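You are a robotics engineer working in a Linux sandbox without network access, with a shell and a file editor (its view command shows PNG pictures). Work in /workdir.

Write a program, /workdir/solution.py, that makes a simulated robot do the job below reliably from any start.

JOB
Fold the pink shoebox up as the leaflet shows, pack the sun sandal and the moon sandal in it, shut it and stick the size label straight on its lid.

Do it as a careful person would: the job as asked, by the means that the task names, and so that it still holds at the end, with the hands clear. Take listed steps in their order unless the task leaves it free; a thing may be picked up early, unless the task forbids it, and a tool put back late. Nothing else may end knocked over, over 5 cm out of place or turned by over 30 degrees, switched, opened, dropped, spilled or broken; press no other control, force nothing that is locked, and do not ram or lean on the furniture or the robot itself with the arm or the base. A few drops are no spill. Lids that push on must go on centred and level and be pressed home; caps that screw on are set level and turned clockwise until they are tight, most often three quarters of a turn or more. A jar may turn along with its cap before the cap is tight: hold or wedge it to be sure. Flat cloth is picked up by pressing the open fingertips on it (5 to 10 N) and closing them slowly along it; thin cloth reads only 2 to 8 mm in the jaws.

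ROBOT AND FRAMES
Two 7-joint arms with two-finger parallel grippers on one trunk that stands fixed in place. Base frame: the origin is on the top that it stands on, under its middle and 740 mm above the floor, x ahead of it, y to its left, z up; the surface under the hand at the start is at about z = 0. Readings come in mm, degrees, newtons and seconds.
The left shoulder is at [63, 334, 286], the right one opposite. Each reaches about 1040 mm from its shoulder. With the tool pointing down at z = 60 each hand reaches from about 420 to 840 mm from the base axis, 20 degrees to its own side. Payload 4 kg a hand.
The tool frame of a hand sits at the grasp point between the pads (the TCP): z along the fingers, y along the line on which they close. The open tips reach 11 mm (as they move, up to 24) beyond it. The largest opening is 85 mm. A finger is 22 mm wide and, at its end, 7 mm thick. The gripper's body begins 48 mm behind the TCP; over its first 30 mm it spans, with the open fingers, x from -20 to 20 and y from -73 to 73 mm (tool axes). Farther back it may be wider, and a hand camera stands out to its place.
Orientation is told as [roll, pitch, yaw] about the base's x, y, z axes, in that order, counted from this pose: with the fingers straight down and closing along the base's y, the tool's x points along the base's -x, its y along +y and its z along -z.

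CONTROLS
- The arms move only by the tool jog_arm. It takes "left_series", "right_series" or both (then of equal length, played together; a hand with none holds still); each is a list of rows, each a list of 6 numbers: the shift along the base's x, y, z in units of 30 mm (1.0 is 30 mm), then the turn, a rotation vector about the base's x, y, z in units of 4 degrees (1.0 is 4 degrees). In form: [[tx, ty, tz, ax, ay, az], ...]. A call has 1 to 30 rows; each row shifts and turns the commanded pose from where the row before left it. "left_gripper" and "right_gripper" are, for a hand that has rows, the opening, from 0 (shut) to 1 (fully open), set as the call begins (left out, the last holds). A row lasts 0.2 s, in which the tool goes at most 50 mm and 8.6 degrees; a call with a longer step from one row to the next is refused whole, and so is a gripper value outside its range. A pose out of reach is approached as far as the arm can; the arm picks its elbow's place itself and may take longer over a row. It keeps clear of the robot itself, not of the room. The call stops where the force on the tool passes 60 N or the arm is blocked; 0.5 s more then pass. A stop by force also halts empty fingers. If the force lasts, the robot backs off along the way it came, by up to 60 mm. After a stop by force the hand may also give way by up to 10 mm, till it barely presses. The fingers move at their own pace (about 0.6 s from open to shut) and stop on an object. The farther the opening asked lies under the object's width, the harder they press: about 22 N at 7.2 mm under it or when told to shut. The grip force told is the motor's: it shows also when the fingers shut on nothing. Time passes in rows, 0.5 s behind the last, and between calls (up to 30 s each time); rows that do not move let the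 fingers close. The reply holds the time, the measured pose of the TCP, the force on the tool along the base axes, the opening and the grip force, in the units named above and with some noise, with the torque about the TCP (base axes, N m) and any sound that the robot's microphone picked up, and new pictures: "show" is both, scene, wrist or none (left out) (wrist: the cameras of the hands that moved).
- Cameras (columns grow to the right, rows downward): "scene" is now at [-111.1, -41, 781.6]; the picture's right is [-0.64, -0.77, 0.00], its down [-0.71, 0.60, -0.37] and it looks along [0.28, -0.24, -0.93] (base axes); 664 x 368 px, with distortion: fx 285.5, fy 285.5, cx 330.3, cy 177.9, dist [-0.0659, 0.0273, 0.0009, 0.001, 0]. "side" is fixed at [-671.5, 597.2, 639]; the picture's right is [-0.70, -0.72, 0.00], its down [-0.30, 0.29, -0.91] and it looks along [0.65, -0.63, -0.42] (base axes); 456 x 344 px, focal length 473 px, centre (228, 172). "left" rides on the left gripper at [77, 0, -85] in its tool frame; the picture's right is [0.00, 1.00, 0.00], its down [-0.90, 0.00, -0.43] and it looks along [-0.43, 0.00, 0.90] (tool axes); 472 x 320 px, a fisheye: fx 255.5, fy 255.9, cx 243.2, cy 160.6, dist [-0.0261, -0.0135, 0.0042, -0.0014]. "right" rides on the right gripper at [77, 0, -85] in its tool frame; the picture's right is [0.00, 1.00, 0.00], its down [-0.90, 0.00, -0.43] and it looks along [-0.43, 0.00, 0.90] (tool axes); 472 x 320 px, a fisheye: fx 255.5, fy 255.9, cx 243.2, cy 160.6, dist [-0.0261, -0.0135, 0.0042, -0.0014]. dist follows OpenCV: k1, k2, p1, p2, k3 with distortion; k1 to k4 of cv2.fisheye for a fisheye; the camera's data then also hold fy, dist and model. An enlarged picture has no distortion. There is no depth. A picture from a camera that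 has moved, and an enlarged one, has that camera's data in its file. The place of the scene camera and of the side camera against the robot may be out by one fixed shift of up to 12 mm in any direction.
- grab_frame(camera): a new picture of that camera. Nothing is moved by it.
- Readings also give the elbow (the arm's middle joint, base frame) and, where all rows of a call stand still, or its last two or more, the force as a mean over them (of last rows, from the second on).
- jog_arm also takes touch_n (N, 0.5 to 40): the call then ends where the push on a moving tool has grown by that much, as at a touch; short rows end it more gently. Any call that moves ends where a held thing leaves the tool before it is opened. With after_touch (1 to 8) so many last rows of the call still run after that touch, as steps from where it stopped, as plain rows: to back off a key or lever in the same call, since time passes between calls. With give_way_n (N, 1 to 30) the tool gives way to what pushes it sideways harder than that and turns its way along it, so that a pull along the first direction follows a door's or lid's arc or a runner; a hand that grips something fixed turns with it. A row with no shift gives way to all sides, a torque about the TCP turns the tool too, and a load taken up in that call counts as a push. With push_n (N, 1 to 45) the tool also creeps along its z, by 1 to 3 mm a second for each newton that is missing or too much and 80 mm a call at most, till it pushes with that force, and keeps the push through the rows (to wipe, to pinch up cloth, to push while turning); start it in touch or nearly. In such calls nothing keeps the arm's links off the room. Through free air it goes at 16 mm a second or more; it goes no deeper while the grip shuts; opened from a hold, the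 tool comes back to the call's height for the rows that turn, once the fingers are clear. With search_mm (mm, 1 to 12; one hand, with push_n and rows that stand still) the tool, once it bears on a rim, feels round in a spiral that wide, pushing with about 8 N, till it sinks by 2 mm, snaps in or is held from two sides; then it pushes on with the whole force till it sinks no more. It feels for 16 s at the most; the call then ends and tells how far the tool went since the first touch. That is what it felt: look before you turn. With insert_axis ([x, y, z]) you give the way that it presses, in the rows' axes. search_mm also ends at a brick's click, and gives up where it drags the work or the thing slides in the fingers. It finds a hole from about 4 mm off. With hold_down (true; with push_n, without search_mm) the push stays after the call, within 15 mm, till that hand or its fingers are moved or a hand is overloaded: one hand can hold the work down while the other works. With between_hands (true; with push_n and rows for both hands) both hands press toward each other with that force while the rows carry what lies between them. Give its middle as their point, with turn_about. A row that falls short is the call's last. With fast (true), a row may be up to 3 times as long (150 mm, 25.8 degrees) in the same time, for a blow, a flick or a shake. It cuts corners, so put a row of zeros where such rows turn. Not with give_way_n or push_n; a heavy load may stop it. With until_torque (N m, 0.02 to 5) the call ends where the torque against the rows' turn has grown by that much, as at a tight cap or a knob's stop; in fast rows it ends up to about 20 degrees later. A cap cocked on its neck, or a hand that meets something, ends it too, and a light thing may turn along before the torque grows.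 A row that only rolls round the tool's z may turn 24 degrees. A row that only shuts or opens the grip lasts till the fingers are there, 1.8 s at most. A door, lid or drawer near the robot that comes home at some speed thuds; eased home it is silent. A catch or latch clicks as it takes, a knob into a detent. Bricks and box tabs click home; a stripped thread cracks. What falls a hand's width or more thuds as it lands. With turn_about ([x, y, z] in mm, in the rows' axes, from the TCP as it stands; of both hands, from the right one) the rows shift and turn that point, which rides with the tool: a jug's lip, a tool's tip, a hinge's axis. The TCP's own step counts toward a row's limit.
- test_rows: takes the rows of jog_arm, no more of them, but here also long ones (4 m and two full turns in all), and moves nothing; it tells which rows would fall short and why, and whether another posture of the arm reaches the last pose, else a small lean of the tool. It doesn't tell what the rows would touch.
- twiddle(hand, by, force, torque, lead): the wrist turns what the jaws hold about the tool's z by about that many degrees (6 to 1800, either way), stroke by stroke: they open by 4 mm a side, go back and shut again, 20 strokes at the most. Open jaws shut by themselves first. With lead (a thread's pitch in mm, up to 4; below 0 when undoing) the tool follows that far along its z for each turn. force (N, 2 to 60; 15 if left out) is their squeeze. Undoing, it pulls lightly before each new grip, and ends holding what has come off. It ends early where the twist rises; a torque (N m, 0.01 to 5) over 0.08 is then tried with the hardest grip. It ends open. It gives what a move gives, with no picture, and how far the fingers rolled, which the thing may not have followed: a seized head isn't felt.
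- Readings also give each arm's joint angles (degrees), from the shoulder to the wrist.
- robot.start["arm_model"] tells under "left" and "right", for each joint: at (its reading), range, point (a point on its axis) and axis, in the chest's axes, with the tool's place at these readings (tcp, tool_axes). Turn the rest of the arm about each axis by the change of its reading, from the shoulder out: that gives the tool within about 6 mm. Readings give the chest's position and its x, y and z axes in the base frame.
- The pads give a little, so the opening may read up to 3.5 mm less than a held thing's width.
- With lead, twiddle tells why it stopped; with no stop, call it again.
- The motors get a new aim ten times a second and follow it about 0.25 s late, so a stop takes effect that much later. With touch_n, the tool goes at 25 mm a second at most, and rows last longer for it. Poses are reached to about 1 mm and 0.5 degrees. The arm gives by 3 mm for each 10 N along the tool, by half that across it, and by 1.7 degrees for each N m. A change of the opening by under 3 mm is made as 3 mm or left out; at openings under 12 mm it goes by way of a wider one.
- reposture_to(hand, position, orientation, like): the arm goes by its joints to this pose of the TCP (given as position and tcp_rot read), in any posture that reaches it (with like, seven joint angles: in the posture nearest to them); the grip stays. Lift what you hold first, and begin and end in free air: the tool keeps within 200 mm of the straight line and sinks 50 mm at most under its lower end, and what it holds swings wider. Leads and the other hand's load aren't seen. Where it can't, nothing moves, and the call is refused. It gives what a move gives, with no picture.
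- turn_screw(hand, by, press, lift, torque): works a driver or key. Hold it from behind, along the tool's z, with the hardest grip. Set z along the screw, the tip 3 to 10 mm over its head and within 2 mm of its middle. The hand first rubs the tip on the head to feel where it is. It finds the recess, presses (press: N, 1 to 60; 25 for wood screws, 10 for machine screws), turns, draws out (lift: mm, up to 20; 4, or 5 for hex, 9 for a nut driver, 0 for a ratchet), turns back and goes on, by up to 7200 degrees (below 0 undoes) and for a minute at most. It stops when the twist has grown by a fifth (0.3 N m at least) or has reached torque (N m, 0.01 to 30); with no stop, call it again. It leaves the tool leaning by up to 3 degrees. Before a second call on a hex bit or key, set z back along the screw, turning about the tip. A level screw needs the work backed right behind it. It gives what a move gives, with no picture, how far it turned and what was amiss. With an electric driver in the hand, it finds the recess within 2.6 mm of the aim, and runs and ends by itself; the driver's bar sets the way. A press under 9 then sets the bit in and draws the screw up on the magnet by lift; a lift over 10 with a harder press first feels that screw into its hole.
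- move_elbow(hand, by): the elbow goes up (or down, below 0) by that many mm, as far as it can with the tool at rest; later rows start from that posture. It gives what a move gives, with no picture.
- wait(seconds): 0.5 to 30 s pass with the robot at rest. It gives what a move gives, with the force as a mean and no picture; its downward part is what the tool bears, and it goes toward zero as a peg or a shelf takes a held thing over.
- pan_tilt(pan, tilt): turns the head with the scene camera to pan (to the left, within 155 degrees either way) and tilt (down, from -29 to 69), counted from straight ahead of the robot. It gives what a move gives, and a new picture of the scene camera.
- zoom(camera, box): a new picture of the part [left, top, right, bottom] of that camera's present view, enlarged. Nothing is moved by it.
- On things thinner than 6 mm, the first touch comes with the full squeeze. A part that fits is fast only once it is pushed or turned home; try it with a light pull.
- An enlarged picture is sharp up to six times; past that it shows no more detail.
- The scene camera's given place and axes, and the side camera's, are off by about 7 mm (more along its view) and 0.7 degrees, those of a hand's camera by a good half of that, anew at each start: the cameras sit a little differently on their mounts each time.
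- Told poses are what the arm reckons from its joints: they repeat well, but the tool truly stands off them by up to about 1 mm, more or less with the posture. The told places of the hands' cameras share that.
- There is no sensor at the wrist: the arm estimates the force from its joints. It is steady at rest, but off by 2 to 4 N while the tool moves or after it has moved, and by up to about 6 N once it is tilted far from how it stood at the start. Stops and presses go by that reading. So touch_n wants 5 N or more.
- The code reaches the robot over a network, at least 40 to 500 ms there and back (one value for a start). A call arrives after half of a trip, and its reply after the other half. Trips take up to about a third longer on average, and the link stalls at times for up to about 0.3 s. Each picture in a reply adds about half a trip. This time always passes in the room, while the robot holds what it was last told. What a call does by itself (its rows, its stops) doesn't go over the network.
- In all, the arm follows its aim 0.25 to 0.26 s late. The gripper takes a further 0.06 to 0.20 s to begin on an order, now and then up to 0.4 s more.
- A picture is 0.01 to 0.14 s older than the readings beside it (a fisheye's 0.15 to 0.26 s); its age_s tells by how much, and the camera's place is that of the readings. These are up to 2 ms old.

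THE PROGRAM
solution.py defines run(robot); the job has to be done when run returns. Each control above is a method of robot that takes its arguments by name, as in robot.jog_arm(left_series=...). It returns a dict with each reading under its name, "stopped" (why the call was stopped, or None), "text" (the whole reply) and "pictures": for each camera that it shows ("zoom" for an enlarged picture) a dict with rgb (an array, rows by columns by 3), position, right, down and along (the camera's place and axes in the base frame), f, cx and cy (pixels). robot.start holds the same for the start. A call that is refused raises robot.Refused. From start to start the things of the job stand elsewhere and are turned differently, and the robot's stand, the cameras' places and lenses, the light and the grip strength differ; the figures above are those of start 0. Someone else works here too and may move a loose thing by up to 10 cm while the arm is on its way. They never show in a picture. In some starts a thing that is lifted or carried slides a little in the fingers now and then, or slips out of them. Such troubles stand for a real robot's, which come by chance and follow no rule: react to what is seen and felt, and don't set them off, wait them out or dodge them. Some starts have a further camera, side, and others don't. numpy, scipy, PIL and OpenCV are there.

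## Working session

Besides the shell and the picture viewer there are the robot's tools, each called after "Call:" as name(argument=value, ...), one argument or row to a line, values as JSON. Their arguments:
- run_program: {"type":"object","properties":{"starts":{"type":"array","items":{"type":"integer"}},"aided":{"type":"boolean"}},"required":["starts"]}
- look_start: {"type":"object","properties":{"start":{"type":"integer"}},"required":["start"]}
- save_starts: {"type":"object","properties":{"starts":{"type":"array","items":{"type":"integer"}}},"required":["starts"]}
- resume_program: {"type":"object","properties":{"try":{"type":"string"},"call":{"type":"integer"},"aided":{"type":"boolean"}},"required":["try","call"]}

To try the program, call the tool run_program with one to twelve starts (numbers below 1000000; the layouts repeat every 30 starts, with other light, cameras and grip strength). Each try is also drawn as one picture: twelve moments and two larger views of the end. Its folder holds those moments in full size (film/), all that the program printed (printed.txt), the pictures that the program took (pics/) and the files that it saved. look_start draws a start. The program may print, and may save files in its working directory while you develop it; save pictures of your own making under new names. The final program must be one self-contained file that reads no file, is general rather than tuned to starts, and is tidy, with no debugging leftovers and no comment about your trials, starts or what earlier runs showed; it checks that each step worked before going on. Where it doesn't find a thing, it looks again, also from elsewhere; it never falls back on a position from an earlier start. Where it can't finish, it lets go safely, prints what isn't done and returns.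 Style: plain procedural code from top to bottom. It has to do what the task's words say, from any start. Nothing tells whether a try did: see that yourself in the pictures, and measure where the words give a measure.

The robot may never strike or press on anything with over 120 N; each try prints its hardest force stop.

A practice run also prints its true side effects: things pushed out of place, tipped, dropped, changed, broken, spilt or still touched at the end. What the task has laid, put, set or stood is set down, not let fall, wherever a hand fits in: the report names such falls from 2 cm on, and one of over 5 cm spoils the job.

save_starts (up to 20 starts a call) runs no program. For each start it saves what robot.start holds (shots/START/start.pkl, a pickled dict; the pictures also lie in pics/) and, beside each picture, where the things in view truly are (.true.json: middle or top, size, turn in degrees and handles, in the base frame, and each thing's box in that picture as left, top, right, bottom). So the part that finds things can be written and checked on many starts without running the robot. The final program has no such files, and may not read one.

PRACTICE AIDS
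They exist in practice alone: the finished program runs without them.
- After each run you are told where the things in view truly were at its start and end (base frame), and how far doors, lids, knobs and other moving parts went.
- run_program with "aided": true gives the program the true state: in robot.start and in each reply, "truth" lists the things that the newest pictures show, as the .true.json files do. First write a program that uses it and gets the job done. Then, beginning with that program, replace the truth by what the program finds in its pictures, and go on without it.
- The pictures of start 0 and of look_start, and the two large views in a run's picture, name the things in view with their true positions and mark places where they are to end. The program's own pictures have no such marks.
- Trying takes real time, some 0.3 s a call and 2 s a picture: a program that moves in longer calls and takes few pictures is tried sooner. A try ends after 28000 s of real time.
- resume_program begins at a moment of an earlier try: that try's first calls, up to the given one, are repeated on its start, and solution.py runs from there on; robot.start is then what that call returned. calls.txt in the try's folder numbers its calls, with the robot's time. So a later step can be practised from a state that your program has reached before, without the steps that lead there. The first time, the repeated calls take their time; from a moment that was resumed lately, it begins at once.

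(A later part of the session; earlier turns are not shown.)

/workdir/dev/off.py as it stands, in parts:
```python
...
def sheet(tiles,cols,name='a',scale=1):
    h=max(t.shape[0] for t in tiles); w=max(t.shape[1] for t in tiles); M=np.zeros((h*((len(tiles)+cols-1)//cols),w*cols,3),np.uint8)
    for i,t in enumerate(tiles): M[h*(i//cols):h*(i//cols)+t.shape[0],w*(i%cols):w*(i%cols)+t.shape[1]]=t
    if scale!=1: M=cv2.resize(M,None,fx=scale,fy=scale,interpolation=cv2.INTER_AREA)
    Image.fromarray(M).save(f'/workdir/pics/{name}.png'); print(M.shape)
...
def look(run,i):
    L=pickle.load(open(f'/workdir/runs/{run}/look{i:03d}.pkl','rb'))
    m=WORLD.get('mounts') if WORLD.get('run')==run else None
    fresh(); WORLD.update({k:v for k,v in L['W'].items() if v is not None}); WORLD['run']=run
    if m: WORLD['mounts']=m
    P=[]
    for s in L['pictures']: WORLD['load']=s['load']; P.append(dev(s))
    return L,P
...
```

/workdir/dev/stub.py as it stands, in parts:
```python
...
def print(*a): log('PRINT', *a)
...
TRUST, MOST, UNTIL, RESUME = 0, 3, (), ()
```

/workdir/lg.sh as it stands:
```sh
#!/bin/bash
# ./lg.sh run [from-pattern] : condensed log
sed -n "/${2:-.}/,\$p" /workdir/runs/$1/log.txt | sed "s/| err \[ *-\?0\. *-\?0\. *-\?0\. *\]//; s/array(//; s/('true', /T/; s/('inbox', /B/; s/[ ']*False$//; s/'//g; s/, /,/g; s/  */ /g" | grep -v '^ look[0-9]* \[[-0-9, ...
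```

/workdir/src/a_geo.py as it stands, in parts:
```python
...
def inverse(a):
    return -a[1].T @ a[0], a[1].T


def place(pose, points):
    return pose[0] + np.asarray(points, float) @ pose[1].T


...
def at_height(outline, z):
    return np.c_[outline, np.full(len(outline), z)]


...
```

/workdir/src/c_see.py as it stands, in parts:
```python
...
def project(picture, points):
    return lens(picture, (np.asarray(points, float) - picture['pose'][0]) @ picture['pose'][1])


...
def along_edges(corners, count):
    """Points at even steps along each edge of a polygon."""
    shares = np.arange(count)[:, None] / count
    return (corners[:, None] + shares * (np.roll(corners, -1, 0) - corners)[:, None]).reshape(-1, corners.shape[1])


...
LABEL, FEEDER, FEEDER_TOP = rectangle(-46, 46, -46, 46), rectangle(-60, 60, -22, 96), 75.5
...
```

```bash
cd /workdir; ./lg.sh 061_start1 front_wall 170 | grep -v "slide_box (False"; echo; ./lg.sh 061_start5 front_wall 170| grep -v "slide_box (False"
```

```text
== front_wall #40 t99 real86 cpu15
 plan_spots [[294,-397,7],[301,-343,-72],[357,-297,-50],[378,-371,-14]]
 ready 6 [(l,11,36,(0,0)),(r,4,0,None)]
 find7 moon sandal [158,-147,48] T[160,-142,14,47,0]) B[-238,193,14])
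 ready 6 [(l,28,33,(0,0)),(r,4,0,None)]
 find8 moon sandal [164,48,32] T[166,48,14,206,0]) B[-348,348,14])
 ready 6 [(l,10,49,([ 55. ,280. , 1.6]),1,-15,-15)),(r,4,0,None)]
 look9 [233,-439,-37] | err [ 1.9 -0.8 -0.1] 
 look10 [122,-308,-21] | err [ 1.5 -0.4 0. ] 
 drag_box (True,[294,-397,7])
 ready 6 [(r,15,37,([ 55. ,-95. , 1.6]),1,-15,30)),(l,3,0,None)]
 look11 [122,-308,-21] | err [1.3 0.3 0. ] 
 look12 [302,-390,-5] | err [ 1.5 -0. 0.1] 
 drag_box (True,[294,-397,7])
 ready 6 [(l,3,58,([-55. ,280. , 1.6]),1,-15,0)),(r,5,0,None)]
 look13 [302,-390,-5] | err [ 1.2 -0.9 0.1] 
 look14 [262,-406,0] | err [ 0.5 -0.2 0.3] 
 drag_box (True,[294,-397,7])
 ready 45 [(r,15,49,(1,12)),(l,12,45,((0,35),270,-40))]
 look15 [262,-406,0] | err [-0.4 -1.1 0.3] 
 look16 [263,-407,1] front=96 fe+=-42 fe-=-42 | err [-0.2 -0.7 0.5] 
== tuck_lift #107 t236 real249 cpu36
 plan_spots [[263,-408,2],[284,-369,4],[285,-337,-74]]
 ready 21 [(l,6,55,(1,0)),(r,13,39,((0,150),120,-40))]
 look17 [263,-407,1] | err [1.1 0.6 0.4] 
 look18 [264,-410,1] tuck=78 | err [0.8 0.8 0.6] 
== back_wall #125 t277 real305 cpu46
 plan_spots [[298,-395,12],[283,-327,-90]]
 ready 6 [(r,9,83,1),(l,0,0,None)]
 look19 [264,-410,1] | err [ 0.7 -0.3 0.6] 
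 look20 [297,-395,12] | err [ 0.8 -1. 0.7] 
 slide_box (True,[[265,-409,2],[298,-395,12]])
 ready 6 [(l,20,44,(1,0,30)),(r,25,14,((0,-15),90,-15))]
 look21 [297,-395,12] | err [ 0.6 -0.6 0.8] 
 look22 [300,-404,12] back=65 lid=-46 tuck=50 | err [0.3 0.2 0.5] 
== earfr1 #159 t346 real401 cpu56
 ready 7 [(r,15,31,(1,0)),(l,12,29,((-45,0),90,28))]
 look23 [300,-404,12] | err [ 0.2 -0.7 0.5] 
 look24 [300,-405,14] front=87 fe+=84 | err [0.1 0.1 0.2] fe++9
== earba1 #178 t384 real445 cpu59
 plan_spots [[279,-296,-76],[272,-343,-71],[372,-315,-71]]
 ready 6 [(r,21,48,1),(l,7,0,None)]
 look25 [300,-405,14] | err [0.4 0.1 0.3] fe++9
 look26 [279,-296,-76] back=62 | err [-0.5 -0.5 0.1] fe++9
 slide_box (True,[[300,-405,15],[300,-305,-35],[279,-296,-76]])
 ready 9 [(r,8,33,(-1,0)),(l,5,60,((-125,0),120,0))]
 look27 [279,-296,-76] | err [1.3 0.3 0.3] fe++9
 look28 [280,-297,-75] back=65 lid=-50 be+=84 | err [0.5 0.5 0.3] fe++9 w++5
== earfr-1 #211 t449 real530 cpu68
 ready 8 [(l,17,21,(-1,0)),(r,7,38,((125,0),180,-15))]
 look29 [280,-297,-75] | err [0.3 0.1 0.3] fe++9 w++5
 look30 [280,-298,-75] fe-=84 | err [ 0.2 -1. 0.5] fe++9 w++4
== earba-1 #229 t484 real576 cpu71
 ready 6 [(l,4,33,(1,0)),(r,5,39,((125,0),180,-15))]
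 look31 [280,-298,-75] | err [0. 0. 0.4] fe++8
 look32 [280,-298,-75] be-=85 | err [0.1 0. 0.4] fe++7 be-+5
== side_crease1 #247 t513 real619 cpu74
 ready 14 [(r,20,23,(1,0)),(l,21,22,((-40,0),0,-15))]
 look33 [280,-298,-75] | err [ 0.4 -0.8 0.5] fe++7
 look34 [281,-298,-74] o+=45 i+=67 | err [ 0.6 -0.9 0.4] fe++7 r++5
== side_roll1 #268 t555 real682 cpu76
 ready 22 [(r,21,30,(-1,0,42,-1)),(l,4,34,(1,0))]
 look35 [281,-298,-74] | err [-0.2 0.5 0.4] fe++7 r++5
 shut r e[0,0,0] F[0,1,1] o7.6
 STOP #282 stopped in row 3 (right hand): the held thing left the tool; the commanded pose is now the measured one
 heard: click,click
 pressed r e[0,0,0] F[0,-3,41] o7.3
 opened r e[0,0,0] F[1,2,2] o13.2[-2.5 0.9 7.8]
 look36 [283,-299,-72] back=90 lid=-55 fe+=90 be+=90 o+=90 r+=94 i+=86 | err [-0.3 0.3 0.5] i++4
== side_crease-1 #290 t592 real741 cpu79
 ready 16 [(l,16,47,(1,0)),(r,21,19,((40,0),180,-15))]
 look37 [283,-299,-72] | err [-0.8 0.6 0.6] i++4
 look38 [286,-303,-72] o-=42 i-=64 | err [-0.7 0. 0.4] i++4 r-+4
== side_roll-1 #313 t643 real811 cpu82
 ready 8 [(l,41,12,(1,-24,42,-1)),(r,3,72,((86,0,69.7),180,-15))]
 look39 [285,-304,-72] | err [-0.6 -0.6 0.4] i++4 r-+4
 STOP #325 stopped in row 3 (left hand): the held thing left the tool; the commanded pose is now the measured one
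 shut l e[1,1,0] F[4,0,-3] o7.6
 heard: click,click
 pressed l e[0,0,0] F[-12,-2,42] o8.9
 opened l e[0,0,0] F[0,-2,-2] o13.2[-1.1 0. 7.3]
 fell short left [-1,2,-27] [64,55,18,68,134,-78,-53]
 draw_back left
 draw_back right
 look40 [283,-303,-71] fe-=90 be-=90 o-=90 r-=92 i-=88 | err [ 0.3 -0.7 0.5] i++4
== packsu #338 t694 real880 cpu84
 plan_spots [[282,-304,-71],[329,-241,-103]]
 ready 3 [(l,54,21,(0,-15)),(r,5,0,None)]
 find41 sun sandal [12,-112,52] T[15,-112,14,55,0]) B[-269,-189,14])
 find42 sun sandal [14,-112,52] T[15,-112,14,55,0]) B[-269,-189,14])
== packsu #345 t716 real901 cpu91
 ready 4 [(l,40,17,(0,0)),(r,0,0,None)]
 find43 sun sandal [16,-110,52] T[15,-112,14,55,0]) B[-269,-189,14])
 ready 7 [(l,49,68,(0,0)),(r,0,0,None)]
 look44 [283,-303,-71] | err [ 1.7 -0.8 0.1] i++4
== nudge #362 t744 real929 cpu93
 ready 6 [(l,9,26,(180,0)),(r,0,0,None)]
 look45 [283,-303,-71] | err [ 1.7 -0.8 0.1] i++4
 look46 [270,-309,-72] | err [ 1.2 -1.1 0.3] i++4
 find47 sun sandal [299,-301,106] T[302,-302,16,108,0]) B[2,34,16])
== packmo #377 t758 real946 cpu94
 ready 6 [(l,22,34,(0,0)),(r,0,0,None)]
 find48 moon sandal [162,48,30] T[166,48,14,206,0]) B[-373,12,14])
 ready 7 [(l,39,60,(0,0)),(r,0,0,None)]
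 look49 [270,-309,-72] | err [ 1.8 -1.2 0.4] i++4
== wing1 #392 t790 real978 cpu96
 ready 9 [(r,10,32,(1,15,38)),(l,1,52,(45,1,0,0))]
 look50 [273,-308,-72] | err [1.4 0.4 0.3] i++4
 look51 [273,-308,-72] w+=96 | err [0.1 1.1 0.4] i++4
== wing-1 #409 t818 real1015 cpu97
 ready 26 [(l,21,35,(1,15,30)),(r,4,52,(45,1,0,0))]
 look52 [273,-308,-72] | err [0.4 0.5 0.4] i++4
 look53 [274,-309,-72] w-=96 | err [ 0.9 -0.6 0.3] 
== raise_lid #426 t853 real1060 cpu98
 plan_spots [[336,-365,-24]]
 ready 6 [(l,24,38,1),(r,0,0,None)]
 look54 [274,-309,-72] | err [1.4 0.8 0.5] 
 look55 [334,-364,-23] | err [-0.2 1.3 0.2] 
 slide_box (True,[[274,-310,-72],[336,-365,-24]])
 ready 10 [(r,3,48,(-1,0,20)),(l,11,0,None)]
 look56 [334,-364,-23] | err [0.2 1.1 0.3] i++4
 look57 [338,-359,-24] lid=20 | err [-0.3 0.7 0. ] i++4
== tuck_in #452 t904 real1123 cpu107
 ready 6 [(r,4,75,(1,0,15)),(l,8,41,(1,0,25))]
 look58 [338,-359,-24] | err [-0.4 1.8 0.1] i++4
 look59 [338,-358,-23] front=90 lid=75 tuck=101 | err [-0.6 1.1 0.6] 
== press_lid #470 t934 real1156 cpu108
 ready 12 [(r,2,74,(180,0)),(l,6,0,None)]
 look60 [338,-358,-23] | err [ 0.4 -0.3 0.5] 
 look61 [338,-358,-23] lid=92 tuck=88 | err [ 0.5 -0.1 0.5] 
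== label #482 t949 real1173 cpu109
 ready 6 [(r,12,76,(1,1,0,42)),(l,0,0,None)]
 find62 size label [519,-545,-56] T[514,-546,75,-55,0])
 sheet63 None T[-0.6,-5.9,-9.3]),-17.0,41,-23)
 sheet64 None T[ -0.6, -6.6,-11.6]),-18.0,22,-23)
 find65 size label None T[334,-364,188,-18,22])
 guess size label None T[536,-546,230,-180,90])
 guess size label None T[535,-546,230,180,89])
 guess size label None T[536,-546,230,180,90])
 guess size label None T[752,-204,209,177,108])
 guess size label [575,-110,-52] T[748,-380,230,-150,90])
 find66 size label None T[599,-129,177,88,103])
 guess size label None T[599,-129,177,88,103])
 STOP #518 stopped (right hand): the arm was blocked; the commanded pose is now the measured one
 guess size label None T[-376,-207,230,60,90])
 guess size label None T[-376,-207,230,60,90])
 guess size label None T[-376,-207,230,60,90])
 guess size label None T[-376,-207,230,60,90])
PRINT Trying again: the size label is not to be found.
== label #524 t1057 real1311 cpu131
 ready 6 [(r,42,77,(1,1,0,42)),(l,0,0,None)]
 find67 size label None T[449,-592,84,-50,62])
 find68 size label None T[453,-588,85,-52,51])
 REFUSED reposture_to it found no way there; nothing moved
 guess size label None T[527,-560,228,120,89])
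 guess size label None T[527,-560,228,120,90])
 guess size label None T[527,-560,228,120,90])
 guess size label None T[527,-560,228,120,90])
 guess size label None T[527,-560,228,120,90])
 guess size label None T[527,-560,228,120,90])
 guess size label None T[441,-797,230,30,90])
 guess size label None T[-427,-190,230,-60,91])
 guess size label None T[622,-782,229,-180,90])
 guess size label None T[622,-782,229,-180,90])
PRINT Trying again: the size label is not to be found.
== label #576 t1205 real1486 cpu154
 ready 6 [(r,7,53,(1,-1,0,30)),(l,0,0,None)]
 find69 size label None T[488,-647,83,119,135])
 find70 size label None T[488,-647,83,119,135])
 REFUSED reposture_to it found no way there; nothing moved
 guess size label None T[528,-530,228,-120,90])
 guess size label None T[528,-530,228,-120,90])
 guess size label None T[528,-530,227,-120,90])
 guess size label None T[663,-83,227,-89,91])
 guess size label None T[275,209,206,-27,71])
 guess size label [45,530,32] T[-680,156,203,3,73])
 find71 size label None T[-681,156,204,3,71])
 guess size label None T[-681,156,204,3,71])
 guess size label None T[768,-419,225,120,90])
 guess size label None T[342,-923,225,30,90])
 guess size label None T[504,-903,225,90,89])
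PRINT Trying again: the size label is not to be found.
== label #620 t1328 real1638 cpu176
 ready 6 [(r,12,70,(-1,1,0,30)),(l,0,0,None)]
 find72 size label None T[414,-532,81,-53,46])
 find73 size label None T[414,-532,81,-53,45])
 REFUSED reposture_to it found no way there; nothing moved
 guess size label None T[540,-546,223,180,90])
 guess size label None T[540,-546,223,180,90])
 guess size label None T[540,-546,223,180,90])
 guess size label None T[613,-28,225,-86,95])
 guess size label None T[524,-292,310,-99,89])
 guess size label None T[155,308,205,-28,70])
 guess size label None T[760,-437,227,120,90])
 guess size label None T[536,-368,312,116,90])
 guess size label None T[353,102,235,-166,58])
 guess size label None T[-75,-521,227,60,89])
 REFUSED reposture_to it found no way there; nothing moved
 REFUSED reposture_to it found no way there; nothing moved
 REFUSED reposture_to it found no way there; nothing moved
PRINT Trying again: the size label is not to be found.
== label #666 t1448 real1791 cpu199
Traceback (most recent call last):
 File "solution.py",line 2465,in run
 else: _run(robot)
 ~~~~^^^^^^^
 File "solution.py",line 2336,in run
 work()
 ~~~~^^
 File "solution.py",line 2301,in work
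 jobs[0][do](task,settle_box(task,jobs))
 ~~~~~~~~~~^^^^^^^^^^^^
 File "solution.py",line 2440,in settle_box
 if k > MOST or nm(task) in UNTIL: raise KeyboardInterrupt(dev stop)
 ^^^^^^^^^^^^^^^^^^^^^^^^^^^^^^^^^^^
KeyboardInterrupt: dev stop


== front_wall #41 t108 real92 cpu17
 plan_spots [[349,-340,10],[329,-296,-58],[361,-337,-25]]
 ready 6 [(l,8,65,(180,0)),(r,0,0,None)]
 find7 sun sandal [294,-63,6] T[291,-60,14,189,0]) B[-121,318,14])
 STOP #45 stopped in row 7 (left hand): the force on the tool changed by as much as was asked; the commanded pose now li
 find8 sun sandal [246,-51,4] T[239,-48,14,187,0]) B[-173,307,14])
 ready 6 [(l,6,60,(180,15)),(r,0,0,None)]
 find9 sun sandal [240,-51,6] T[239,-48,14,187,0]) B[-173,307,14])
 ready 6 [(l,10,64,(180,15)),(r,0,0,None)]
 find10 sun sandal [257,121,24] T[250,120,14,203,0]) B[-233,465,14])
 ready 6 [(l,11,65,(180,15)),(r,0,0,None)]
 find11 moon sandal [155,-175,52] T[152,-174,14,50,0]) B[-200,157,14])
 ready 6 [(l,32,15,(180,15)),(r,0,0,None)]
 find12 moon sandal [152,-35,26] T[150,-33,14,25,0]) B[-261,284,14])
 ready 10 [(r,17,38,([195. , 25. , 1.6]),1,-15,-30)),(l,0,0,None)]
 look13 [270,-400,-24] | err [-0.8 -0.5 0.3] 
 look14 [334,-326,-7] | err [-0.4 -0.5 0.7] 
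 drag_box (True,[349,-340,10])
 ready 7 [(r,43,14,([-195. , -25. , 1.6]),1,-30,-30)),(l,0,0,None)]
 look15 [334,-326,-7] | err [-1.8 1.3 -0.1] 
 look16 [358,-387,2] | err [-1.6 2.3 -0.1] 
 drag_box (True,[349,-340,10])
 ready 11 [(l,8,50,([ 55. ,280. , 1.6]),1,-15,-15)),(r,6,0,None)]
 look17 [358,-387,2] | err [-0.1 -0.8 -0.1] 
 look18 [335,-345,6] | err [ 0.1 -1. -0.1] 
 drag_box (True,[349,-340,10])
 ready 51 [(r,7,55,(1,0)),(l,17,42,((0,35),300,-40))]
 look19 [335,-345,6] | err [-0.3 -1. -0.2] 
 look20 [336,-345,7] front=96 fe+=-42 fe-=-42 | err [ 0.2 -0.2 0.2] 
== tuck_lift #127 t279 real278 cpu40
 ready 24 [(l,9,49,(1,0)),(r,13,28,((0,150),90,-40))]
 look21 [336,-345,7] | err [-0.9 1.3 0.1] 
 look22 [336,-348,7] tuck=79 | err [-1.3 1.6 0. ] 
== back_wall #146 t320 real325 cpu43
 ready 7 [(l,16,36,(-1,-15,30)),(r,23,14,((0,-15),90,-15))]
 look23 [336,-348,7] | err [-0.7 1.1 0.1] 
 look24 [338,-352,7] back=66 lid=-46 tuck=50 | err [-1.4 1.2 -0.3] lid-5 tuck+31 w++7 w-+7
 !! took truth
== earfr1 #170 t375 real399 cpu46
 ready 13 [(r,11,37,(1,0)),(l,13,31,((-125,0),60,28))]
 look25 [338,-352,7] | err [-0.8 1.2 -0.2] 
 look26 [337,-350,8] front=89 fe+=84 | err [-0.9 -0.5 -0. ] fe++9
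== earba1 #189 t413 real443 cpu48
 ready 11 [(l,19,29,(1,15)),(r,20,28,((-125,0),120,-28))]
 look27 [337,-350,8] | err [-0.1 -0.5 -0.1] fe++8
 look28 [337,-349,9] lid=-54 be+=84 | err [-0.9 0.3 -0.1] fe++8
== earfr-1 #212 t462 real499 cpu51
 plan_spots [[315,-352,-79],[410,-305,-56]]
 ready 6 [(r,11,70,1),(l,8,0,None)]
 look29 [337,-349,9] | err [ 0.4 1. -0.1] fe++7
 look30 [315,-352,-79] | err [-0.6 -0.4 -0.1] fe++7
 slide_box (True,[[336,-349,9],[336,-349,-11],[316,-349,-21],[315,-352,-79]])
 ready 6 [(l,4,34,(-1,0)),(r,6,38,((125,0),180,-15))]
 look31 [315,-352,-79] | err [ 0.3 -0.5 -0. ] fe++7
 look32 [315,-352,-79] fe-=84 | err [ 0.4 -0.1 -0. ] fe++6
== earba-1 #243 t516 real580 cpu62
 ready 6 [(l,2,37,(1,0)),(r,5,39,((125,0),180,-15))]
 look33 [315,-352,-79] | err [-0.2 -0.2 0. ] fe++6
 look34 [316,-352,-79] be-=84 | err [ 0.7 -0.6 -0.1] fe++4
== side_crease1 #261 t546 real624 cpu65
 ready 19 [(r,1,50,(1,0)),(l,19,24,((-40,0),0,-15))]
 look35 [316,-352,-79] | err [ 1. -0.5 -0.1] 
 look36 [317,-350,-78] front=86 o+=43 i+=67 | err [ 0.2 -0.7 -0.1] 
== side_roll1 #285 t592 real693 cpu67
 ready 24 [(r,18,30,(-1,0,42,-1)),(l,3,37,(1,0))]
 look37 [317,-350,-78] | err [-0.5 -1. -0.3] 
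 shut r e[0,0,0] F[-2,-2,-2] o6.4
 STOP #299 stopped in row 5 (right hand): the held thing left the tool; the commanded pose is now the measured one
 heard: click,click
 pressed r e[0,0,0] F[-1,-7,42] o7.6
 opened r e[0,0,0] F[-3,-7,43] o12.4[-3.3 1.3 9.7]
 look38 [319,-351,-77] back=90 fe+=90 be+=90 o+=90 r+=95 i+=84 | err [-0.4 -1. 0.1] r+-5 i++6
== side_crease-1 #307 t630 real752 cpu70
 ready 17 [(l,11,47,(1,0)),(r,21,19,((40,0),180,-15))]
 look39 [319,-351,-77] | err [-1. -1.1 -0.1] r+-5 i++6
 look40 [322,-357,-77] be-=89 o-=41 i-=63 | err [-0.4 -0.5 -0.1] r+-5 i++6
== side_roll-1 #331 t681 real824 cpu73
 ready 6 [(l,36,14,(1,-12,42,-1)),(r,3,72,((86,0,69.7),180,-15))]
 look41 [322,-357,-77] be-=86 | err [-0.5 -1. 0. ] r+-5 i++6
 shut l e[1,0,0] F[4,0,0] o9.2
 heard: click,click
 pressed l e[0,0,0] F[-16,-3,41] o9.2
 opened l e[0,0,0] F[-14,-3,40] o13.1[-2.2 1.9 8.4]
 fell short left [-2,3,-28] [64,70,32,36,123,-98,-58]
 draw_back left
 draw_back right
 look42 [321,-358,-77] front=89 fe-=90 be-=90 o-=90 r-=92 i-=87 | err [-0.6 0.2 -0.2] r+-5 i++6
== packsu #355 t727 real886 cpu75
 plan_spots [[321,-357,-77],[206,-166,-83]]
 ready 6 [(l,20,63,(180,15)),(r,3,0,None)]
 find43 sun sandal [251,117,20] T[250,120,14,203,0]) B[-481,39,14])
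 REFUSED reposture_to it found no way there; nothing moved
 REFUSED reposture_to it found no way there; nothing moved
 REFUSED reposture_to it found no way there; nothing moved
 ready 6 [(l,52,44,(180,15)),(r,0,0,None)]
 look44 [321,-358,-77] | err [ 0.8 -0.1 -0.2] r+-5 i++6
== nudge #378 t785 real942 cpu83
 ready 7 [(l,17,27,(0,-12)),(r,0,0,None)]
 look45 [321,-358,-77] | err [ 0.8 -0.1 -0.2] r+-5 i++6
 look46 [308,-359,-72] | err [ 1.5 0. -0.2] r+-5 i++6
 find47 sun sandal [337,-359,100] T[336,-358,16,-79,0]) B[6,27,16])
== packmo #393 t799 real959 cpu85
 plan_spots [[308,-360,-73],[351,-313,-32]]
 ready 6 [(l,13,53,(180,15)),(r,0,0,None)]
 find48 moon sandal [154,-33,26] T[150,-33,14,25,0]) B[-360,-54,14])
 REFUSED reposture_to it found no way there; nothing moved
 ready 6 [(l,48,59,(180,15)),(r,0,0,None)]
 look49 [308,-359,-72] | err [ 1.6 -0. -0.2] r+-5 i++6
== wing1 #411 t847 real1006 cpu92
 plan_spots [[334,-387,-33]]
 ready 6 [(l,24,68,1),(r,0,0,None)]
 look50 [312,-360,-72] | err [-0.3 -1.2 -0. ] r+-5 i++6
 look51 [332,-385,-33] | err [ 0.1 -2.3 -0.2] r+-5 i++6
 slide_box (True,[[308,-361,-73],[334,-387,-33]])
 ready 7 [(r,12,34,(1,15,38)),(l,7,52,(45,-1,0,0))]
 look52 [332,-385,-33] | err [0.1 0.7 0. ] r+-5 i++6
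 look53 [333,-385,-33] w+=96 | err [-0.7 1.4 0.2] r+-5 i++6
== wing-1 #439 t899 real1076 cpu100
 ready 28 [(l,32,10,(1,30,38)),(r,3,52,(45,1,0,0))]
 look54 [333,-385,-33] | err [-0.5 0.6 0.1] r+-5 i++6
 look55 [334,-385,-33] w-=98 | err [-0.6 -0.3 -0.3] r+-5
== raise_lid #457 t935 real1120 cpu101
 ready 21 [(r,2,74,(1,0,20)),(l,5,0,None)]
 look56 [334,-385,-33] | err [-0.9 0.8 -0.2] r+-5 i++6
 look57 [338,-378,-32] lid=19 | err [-0.8 1.2 0.3] r+-5 i++6
== tuck_in #470 t961 real1154 cpu103
 ready 6 [(r,4,75,(-1,0,15)),(l,10,41,(1,0,25))]
 look58 [338,-378,-32] | err [-0.4 0.6 0.2] r+-5 i++6
 look59 [337,-378,-32] lid=74 tuck=101 | err [ 0.5 0.6 -0.2] r+-5 i++6
== press_lid #489 t996 real1189 cpu105
 ready 12 [(r,3,78,(270,0)),(l,8,0,None)]
 look60 [337,-378,-32] | err [ 0.2 1.8 -0.2] r+-5 i++6
 look61 [338,-378,-32] lid=92 tuck=88 | err [-0.9 1.2 -0.2] tuck+5 r+-5 i++6
== label #501 t1013 real1207 cpu106
 ready 6 [(r,9,84,(1,-1,0,42)),(l,0,0,None)]
 find62 size label [594,-520,-70] T[596,-519,75,-71,0])
 sheet63 None T[-1.3,-0.9,-9.1]),-27.0,41,-32)
 sheet64 None T[ -1.4, -1.8,-11.7]),-28.0,23,-32)
 find65 size label None T[336,-378,188,-28,23])
 guess size label None T[568,-565,225,60,90])
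 guess size label None T[568,-565,225,60,90])
 guess size label None T[568,-565,225,60,90])
 guess size label None T[721,-232,315,60,89])
 guess size label None T[462,-506,312,33,90])
 guess size label None T[180,354,206,3,71])
 guess size label None T[390,-803,228,-150,90])
 guess size label None T[390,-803,228,-150,90])
 guess size label None T[390,-803,228,-150,90])
 guess size label None T[390,-803,228,-150,90])
PRINT Trying again: the size label is not to be found.
== label #550 t1138 real1359 cpu128
 ready 6 [(r,9,60,(1,1,0,30)),(l,0,0,None)]
 find66 size label None T[542,-609,82,105,135])
 find67 size label None T[542,-609,82,105,135])
 REFUSED reposture_to it found no way there; nothing moved
 guess size label None T[542,-520,225,0,90])
 guess size label None T[542,-520,225,0,90])
 guess size label None T[542,-520,225,0,90])
 guess size label None T[701,-211,306,-28,72])
 guess size label None T[468,-461,312,-49,89])
 guess size label None T[215,-632,227,-150,90])
 guess size label [170,460,52] T[215,-632,227,-150,90])
 find68 size label None T[215,-632,227,-150,90])
 guess size label None T[215,-632,227,-150,90])
 guess size label None T[215,-632,227,-150,90])
 guess size label None T[215,-632,227,-150,90])
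PRINT Trying again: the size label is not to be found.
== label #575 t1214 real1458 cpu150
 ready 6 [(r,8,61,(-1,1,0,30)),(l,0,0,None)]
 find69 size label None T[520,-548,81,105,135])
 find70 size label None T[520,-548,81,105,135])
 REFUSED reposture_to it found no way there; nothing moved
 guess size label None T[551,-495,224,-30,90])
 guess size label None T[551,-495,224,-30,90])
 guess size label None T[551,-495,224,-30,90])
 guess size label None T[551,-495,224,-30,90])
 guess size label None T[551,-495,224,-30,90])
 guess size label None T[123,-650,227,-180,90])
 guess size label None T[730,-419,201,60,90])
 guess size label None T[730,-419,201,60,90])
 guess size label None T[730,-419,201,60,90])
 guess size label None T[730,-419,201,60,90])
PRINT Trying again: the size label is not to be found.
== label #598 t1292 real1557 cpu170
 ready 6 [(r,11,70,(1,-1,0,30)),(l,0,0,None)]
 find71 size label None T[518,-548,81,-67,47])
 find72 size label None T[519,-548,81,-67,45])
 REFUSED reposture_to it found no way there; nothing moved
 guess size label None T[569,-563,223,60,89])
 guess size label None T[569,-563,223,60,89])
 guess size label None T[569,-563,223,60,89])
 guess size label None T[569,-563,223,60,90])
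 guess size label None T[359,-791,226,-90,90])
 guess size label None T[721,-354,201,60,90])
 guess size label None T[470,-513,310,51,90])
 guess size label None T[470,-513,310,51,90])
 guess size label None T[470,-513,310,51,90])
 guess size label None T[470,-513,310,51,90])
PRINT Trying again: the size label is not to be found.
== label #621 t1364 real1649 cpu190
Traceback (most recent call last):
 File "solution.py",line 2465,in run
 else: _run(robot)
 ~~~~^^^^^^^
 File "solution.py",line 2336,in run
 work()
 ~~~~^^
 File "solution.py",line 2301,in work
 jobs[0][do](task,settle_box(task,jobs))
 ~~~~~~~~~~^^^^^^^^^^^^
 File "solution.py",line 2440,in settle_box
 if k > MOST or nm(task) in UNTIL: raise KeyboardInterrupt(dev stop)
 ^^^^^^^^^^^^^^^^^^^^^^^^^^^^^^^^^^^
KeyboardInterrupt: dev stop
```

```bash
cd /workdir
cat > /tmp/x.py <<'EOF'
exec(open('dev/off.py').read())
t=[]
for r in ('061_start1','061_start5'):
  for i in (63,64):
    L,P=look(r,i); p=P[0]; im=p['rgb'].copy()
    for q in project(p,place(L['frame'],at_height(along_edges(LABEL,8),0))): cv2.circle(im,tuple(q.round().astype(int).tolist()),1,(0,255,0),-1)
    t.append(im); m=p['rgb']//2; m[p['white']]=255; m[~p['clear']]=(60,0,0); t.append(m); print(L['T']['size label'])
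sheet(t,4)
EOF
python3 /tmp/x.py
```

```text
{'name': 'size label', 'centre': [334.0, -366.0, 194.0], 'size': [92.0, 92.0, 0.0], 'yaw': -17.0, 'tilt': 41, 'foot_top_z': [161.0, 227.0]}
{'name': 'size label', 'centre': [335.0, -364.0, 188.0], 'size': [92.0, 92.0, 0.0], 'yaw': -18.0, 'tilt': 22, 'foot_top_z': [167.0, 209.0]}
{'name': 'size label', 'centre': [334.0, -380.0, 192.0], 'size': [92.0, 92.0, 0.0], 'yaw': -27.0, 'tilt': 41, 'foot_top_z': [159.0, 225.0]}
{'name': 'size label', 'centre': [336.0, -378.0, 188.0], 'size': [92.0, 92.0, 0.0], 'yaw': -28.0, 'tilt': 23, 'foot_top_z': [167.0, 210.0]}
(640, 1888, 3)
```

View /workdir/pics/a.png

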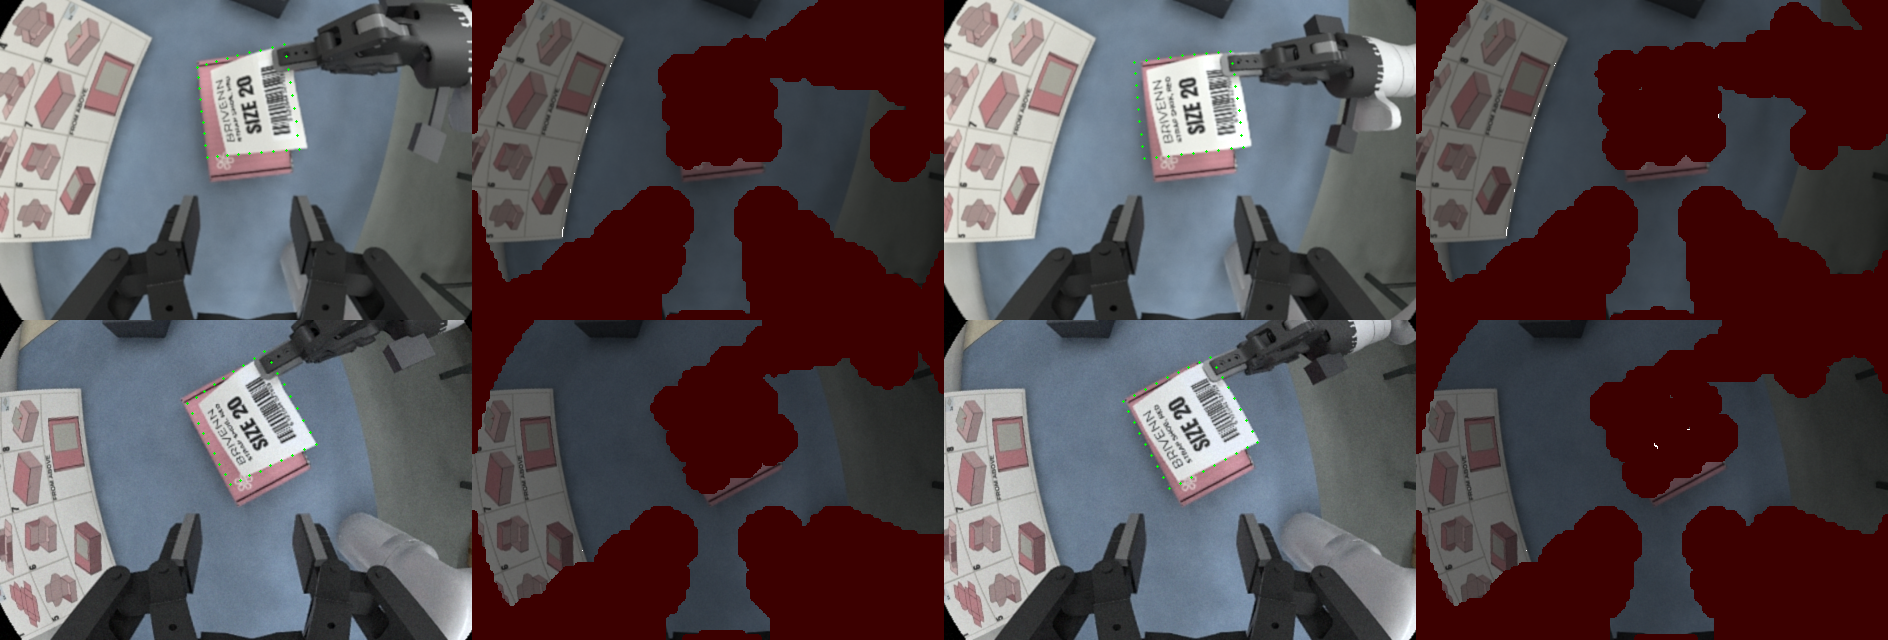

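```bash
cd /workdir && cat runs/054*/log.txt | cut -c1-260 | tail -30; cat > /tmp/x.py <<'EOF'
exec(open('dev/off.py').read())
t=[]
for r in ('061_start1','061_start5'):
  for i in (63,64):
    L,P=look(r,i); p=P[0]; c=project(p,L['frame'][0]).astype(int); im=cv2.resize(cv2.copyMakeBorder(p['rgb'],80,80,80,80,0)[c[1]:c[1]+160,c[0]:c[0]+160],None,fx=3,fy=3,interpolation=cv2.INTER_CUBIC)
    for q in project(p,place(L['frame'],at_height(along_edges(LABEL,3),0))): cv2.circle(im,tuple((3*(q-c+80)+1).round().astype(int).tolist()),2,(0,255,0),-1)
    t.append(im); print(place(inverse(L['frame']),p['pose'][0]))
sheet(t,4)
EOF
python3 /tmp/x.py
```

```text
  ready 6 [('left', 20, 93, 54), ('right', 4, 0, None)] dq 2.0 real 13
0 l e[0,0,0] F[-1,-1,0] o0.4 [-1.   0.2 11.5] 101.0 0 [74.0, 101.0] [263.0, 716.0, 38.0] 0 #401 t807 box[367,53,1]y-90t0 front=89 back=91 lid=91 tuck=88 fe+?90 be+?90 o+=90 r+=91 i+=88 w+=96 fe-=90 be-?90 o-=90 r-=93 i-=86 w-=95
r15 l e[0,0,1] F[0,-1,0] o0.4 [-3.9  0.8 15.5] 101.0 1 [74.0, 108.0] [263.0, 716.0, 38.0] 0 #403 t809 
d12 l e[0,0,0] F[0,-1,-1] o0.4 [-1.8  1.4 21.5] 100.0 15 [75.0, 120.0] [263.0, 716.0, 38.0] 0 #405 t810 
2 l e[0,0,1] F[-1,-2,-1] o0.4 [  0.8 -11.4  82.5] 105.0 63 [116.0, 200.0] [263.0, 716.0, 38.0] 0 #407 t813 
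  ready 11 [('left', 17, 68, 55), ('right', 8, 69, ((-60, 30, 68.6), 0, -15))] dq 3.0 real 51
=== MARK m call 411 t 825.1
3 l e[1,0,0] F[-1,0,2] o0.4 [ 21.  19. 107.] -87.0 54 [69.0, 145.0] [263.0, 716.0, 38.0] 0 #414 t828 box[370,52,1]y-89t0 back=90 lid=92
4 l e[0,0,0] F[-1,1,2] o0.4 [21.  7. 99.] -89.0 35 [69.0, 128.0] [263.0, 716.0, 38.0] 0 #417 t830 
5 l e[0,0,0] F[-2,0,1] o0.4 [21.  0. 81.] -90.0 1 [67.0, 94.0] [263.0, 716.0, 38.0] 0 #420 t833 box[369,53,1]y-89t0 lid=91 tuck=89
   0 r e[0,0,0] F[2,-3,18] o0.0 #424 t838 box[370,53,2]y-89t0 lid=92 tuck=88
6 l e[-1,0,0] F[-3,0,-2] o0.4 [20.  0. 80.] -90.0 2 [67.0, 94.0] [263.0, 716.0, 38.0] 0 #426 t838 
7 l e[0,0,0] F[-1,1,1] o20.0 [20.  0. 76.] -90.0 2 [66.0, 86.0] [263.0, 716.0, 38.0] 0 #430 t841 box[370,53,1]y-89t0
8 l e[0,0,1] F[-1,1,1] o20.0 [20.  0. 69.] -90.0 2 [66.0, 71.0] [263.0, 716.0, 38.0] 0 #433 t843 
9 l e[1,0,0] F[0,1,1] o20.0 [20.  1. 69.] -90.0 2 [66.0, 71.0] [263.0, 716.0, 38.0] 0 #436 t846 box[370,54,1]y-89t0
x l e[0,0,0] F[-1,1,0] o20.0 [20.  1. 69.] -90.0 2 [66.0, 71.0] [263.0, 716.0, 38.0] 0 #439 t848 box[371,54,1]y-89t0
   0 r e[1,0,-13] F[1,1,-3] o0.0 #442 t850 
y l e[0,0,0] F[-1,1,0] o20.0 [20.  1. 69.] -90.0 2 [66.0, 71.0] [263.0, 716.0, 38.0] 0 #444 t850 
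=== MARK n call 444 t 850.5
[-30.6 -94.4 211.4]
[-31.1   5.1 232. ]
[-25.7 -80.  215.8]
[-27.6  18.4 229.6]
(480, 1920, 3)
```

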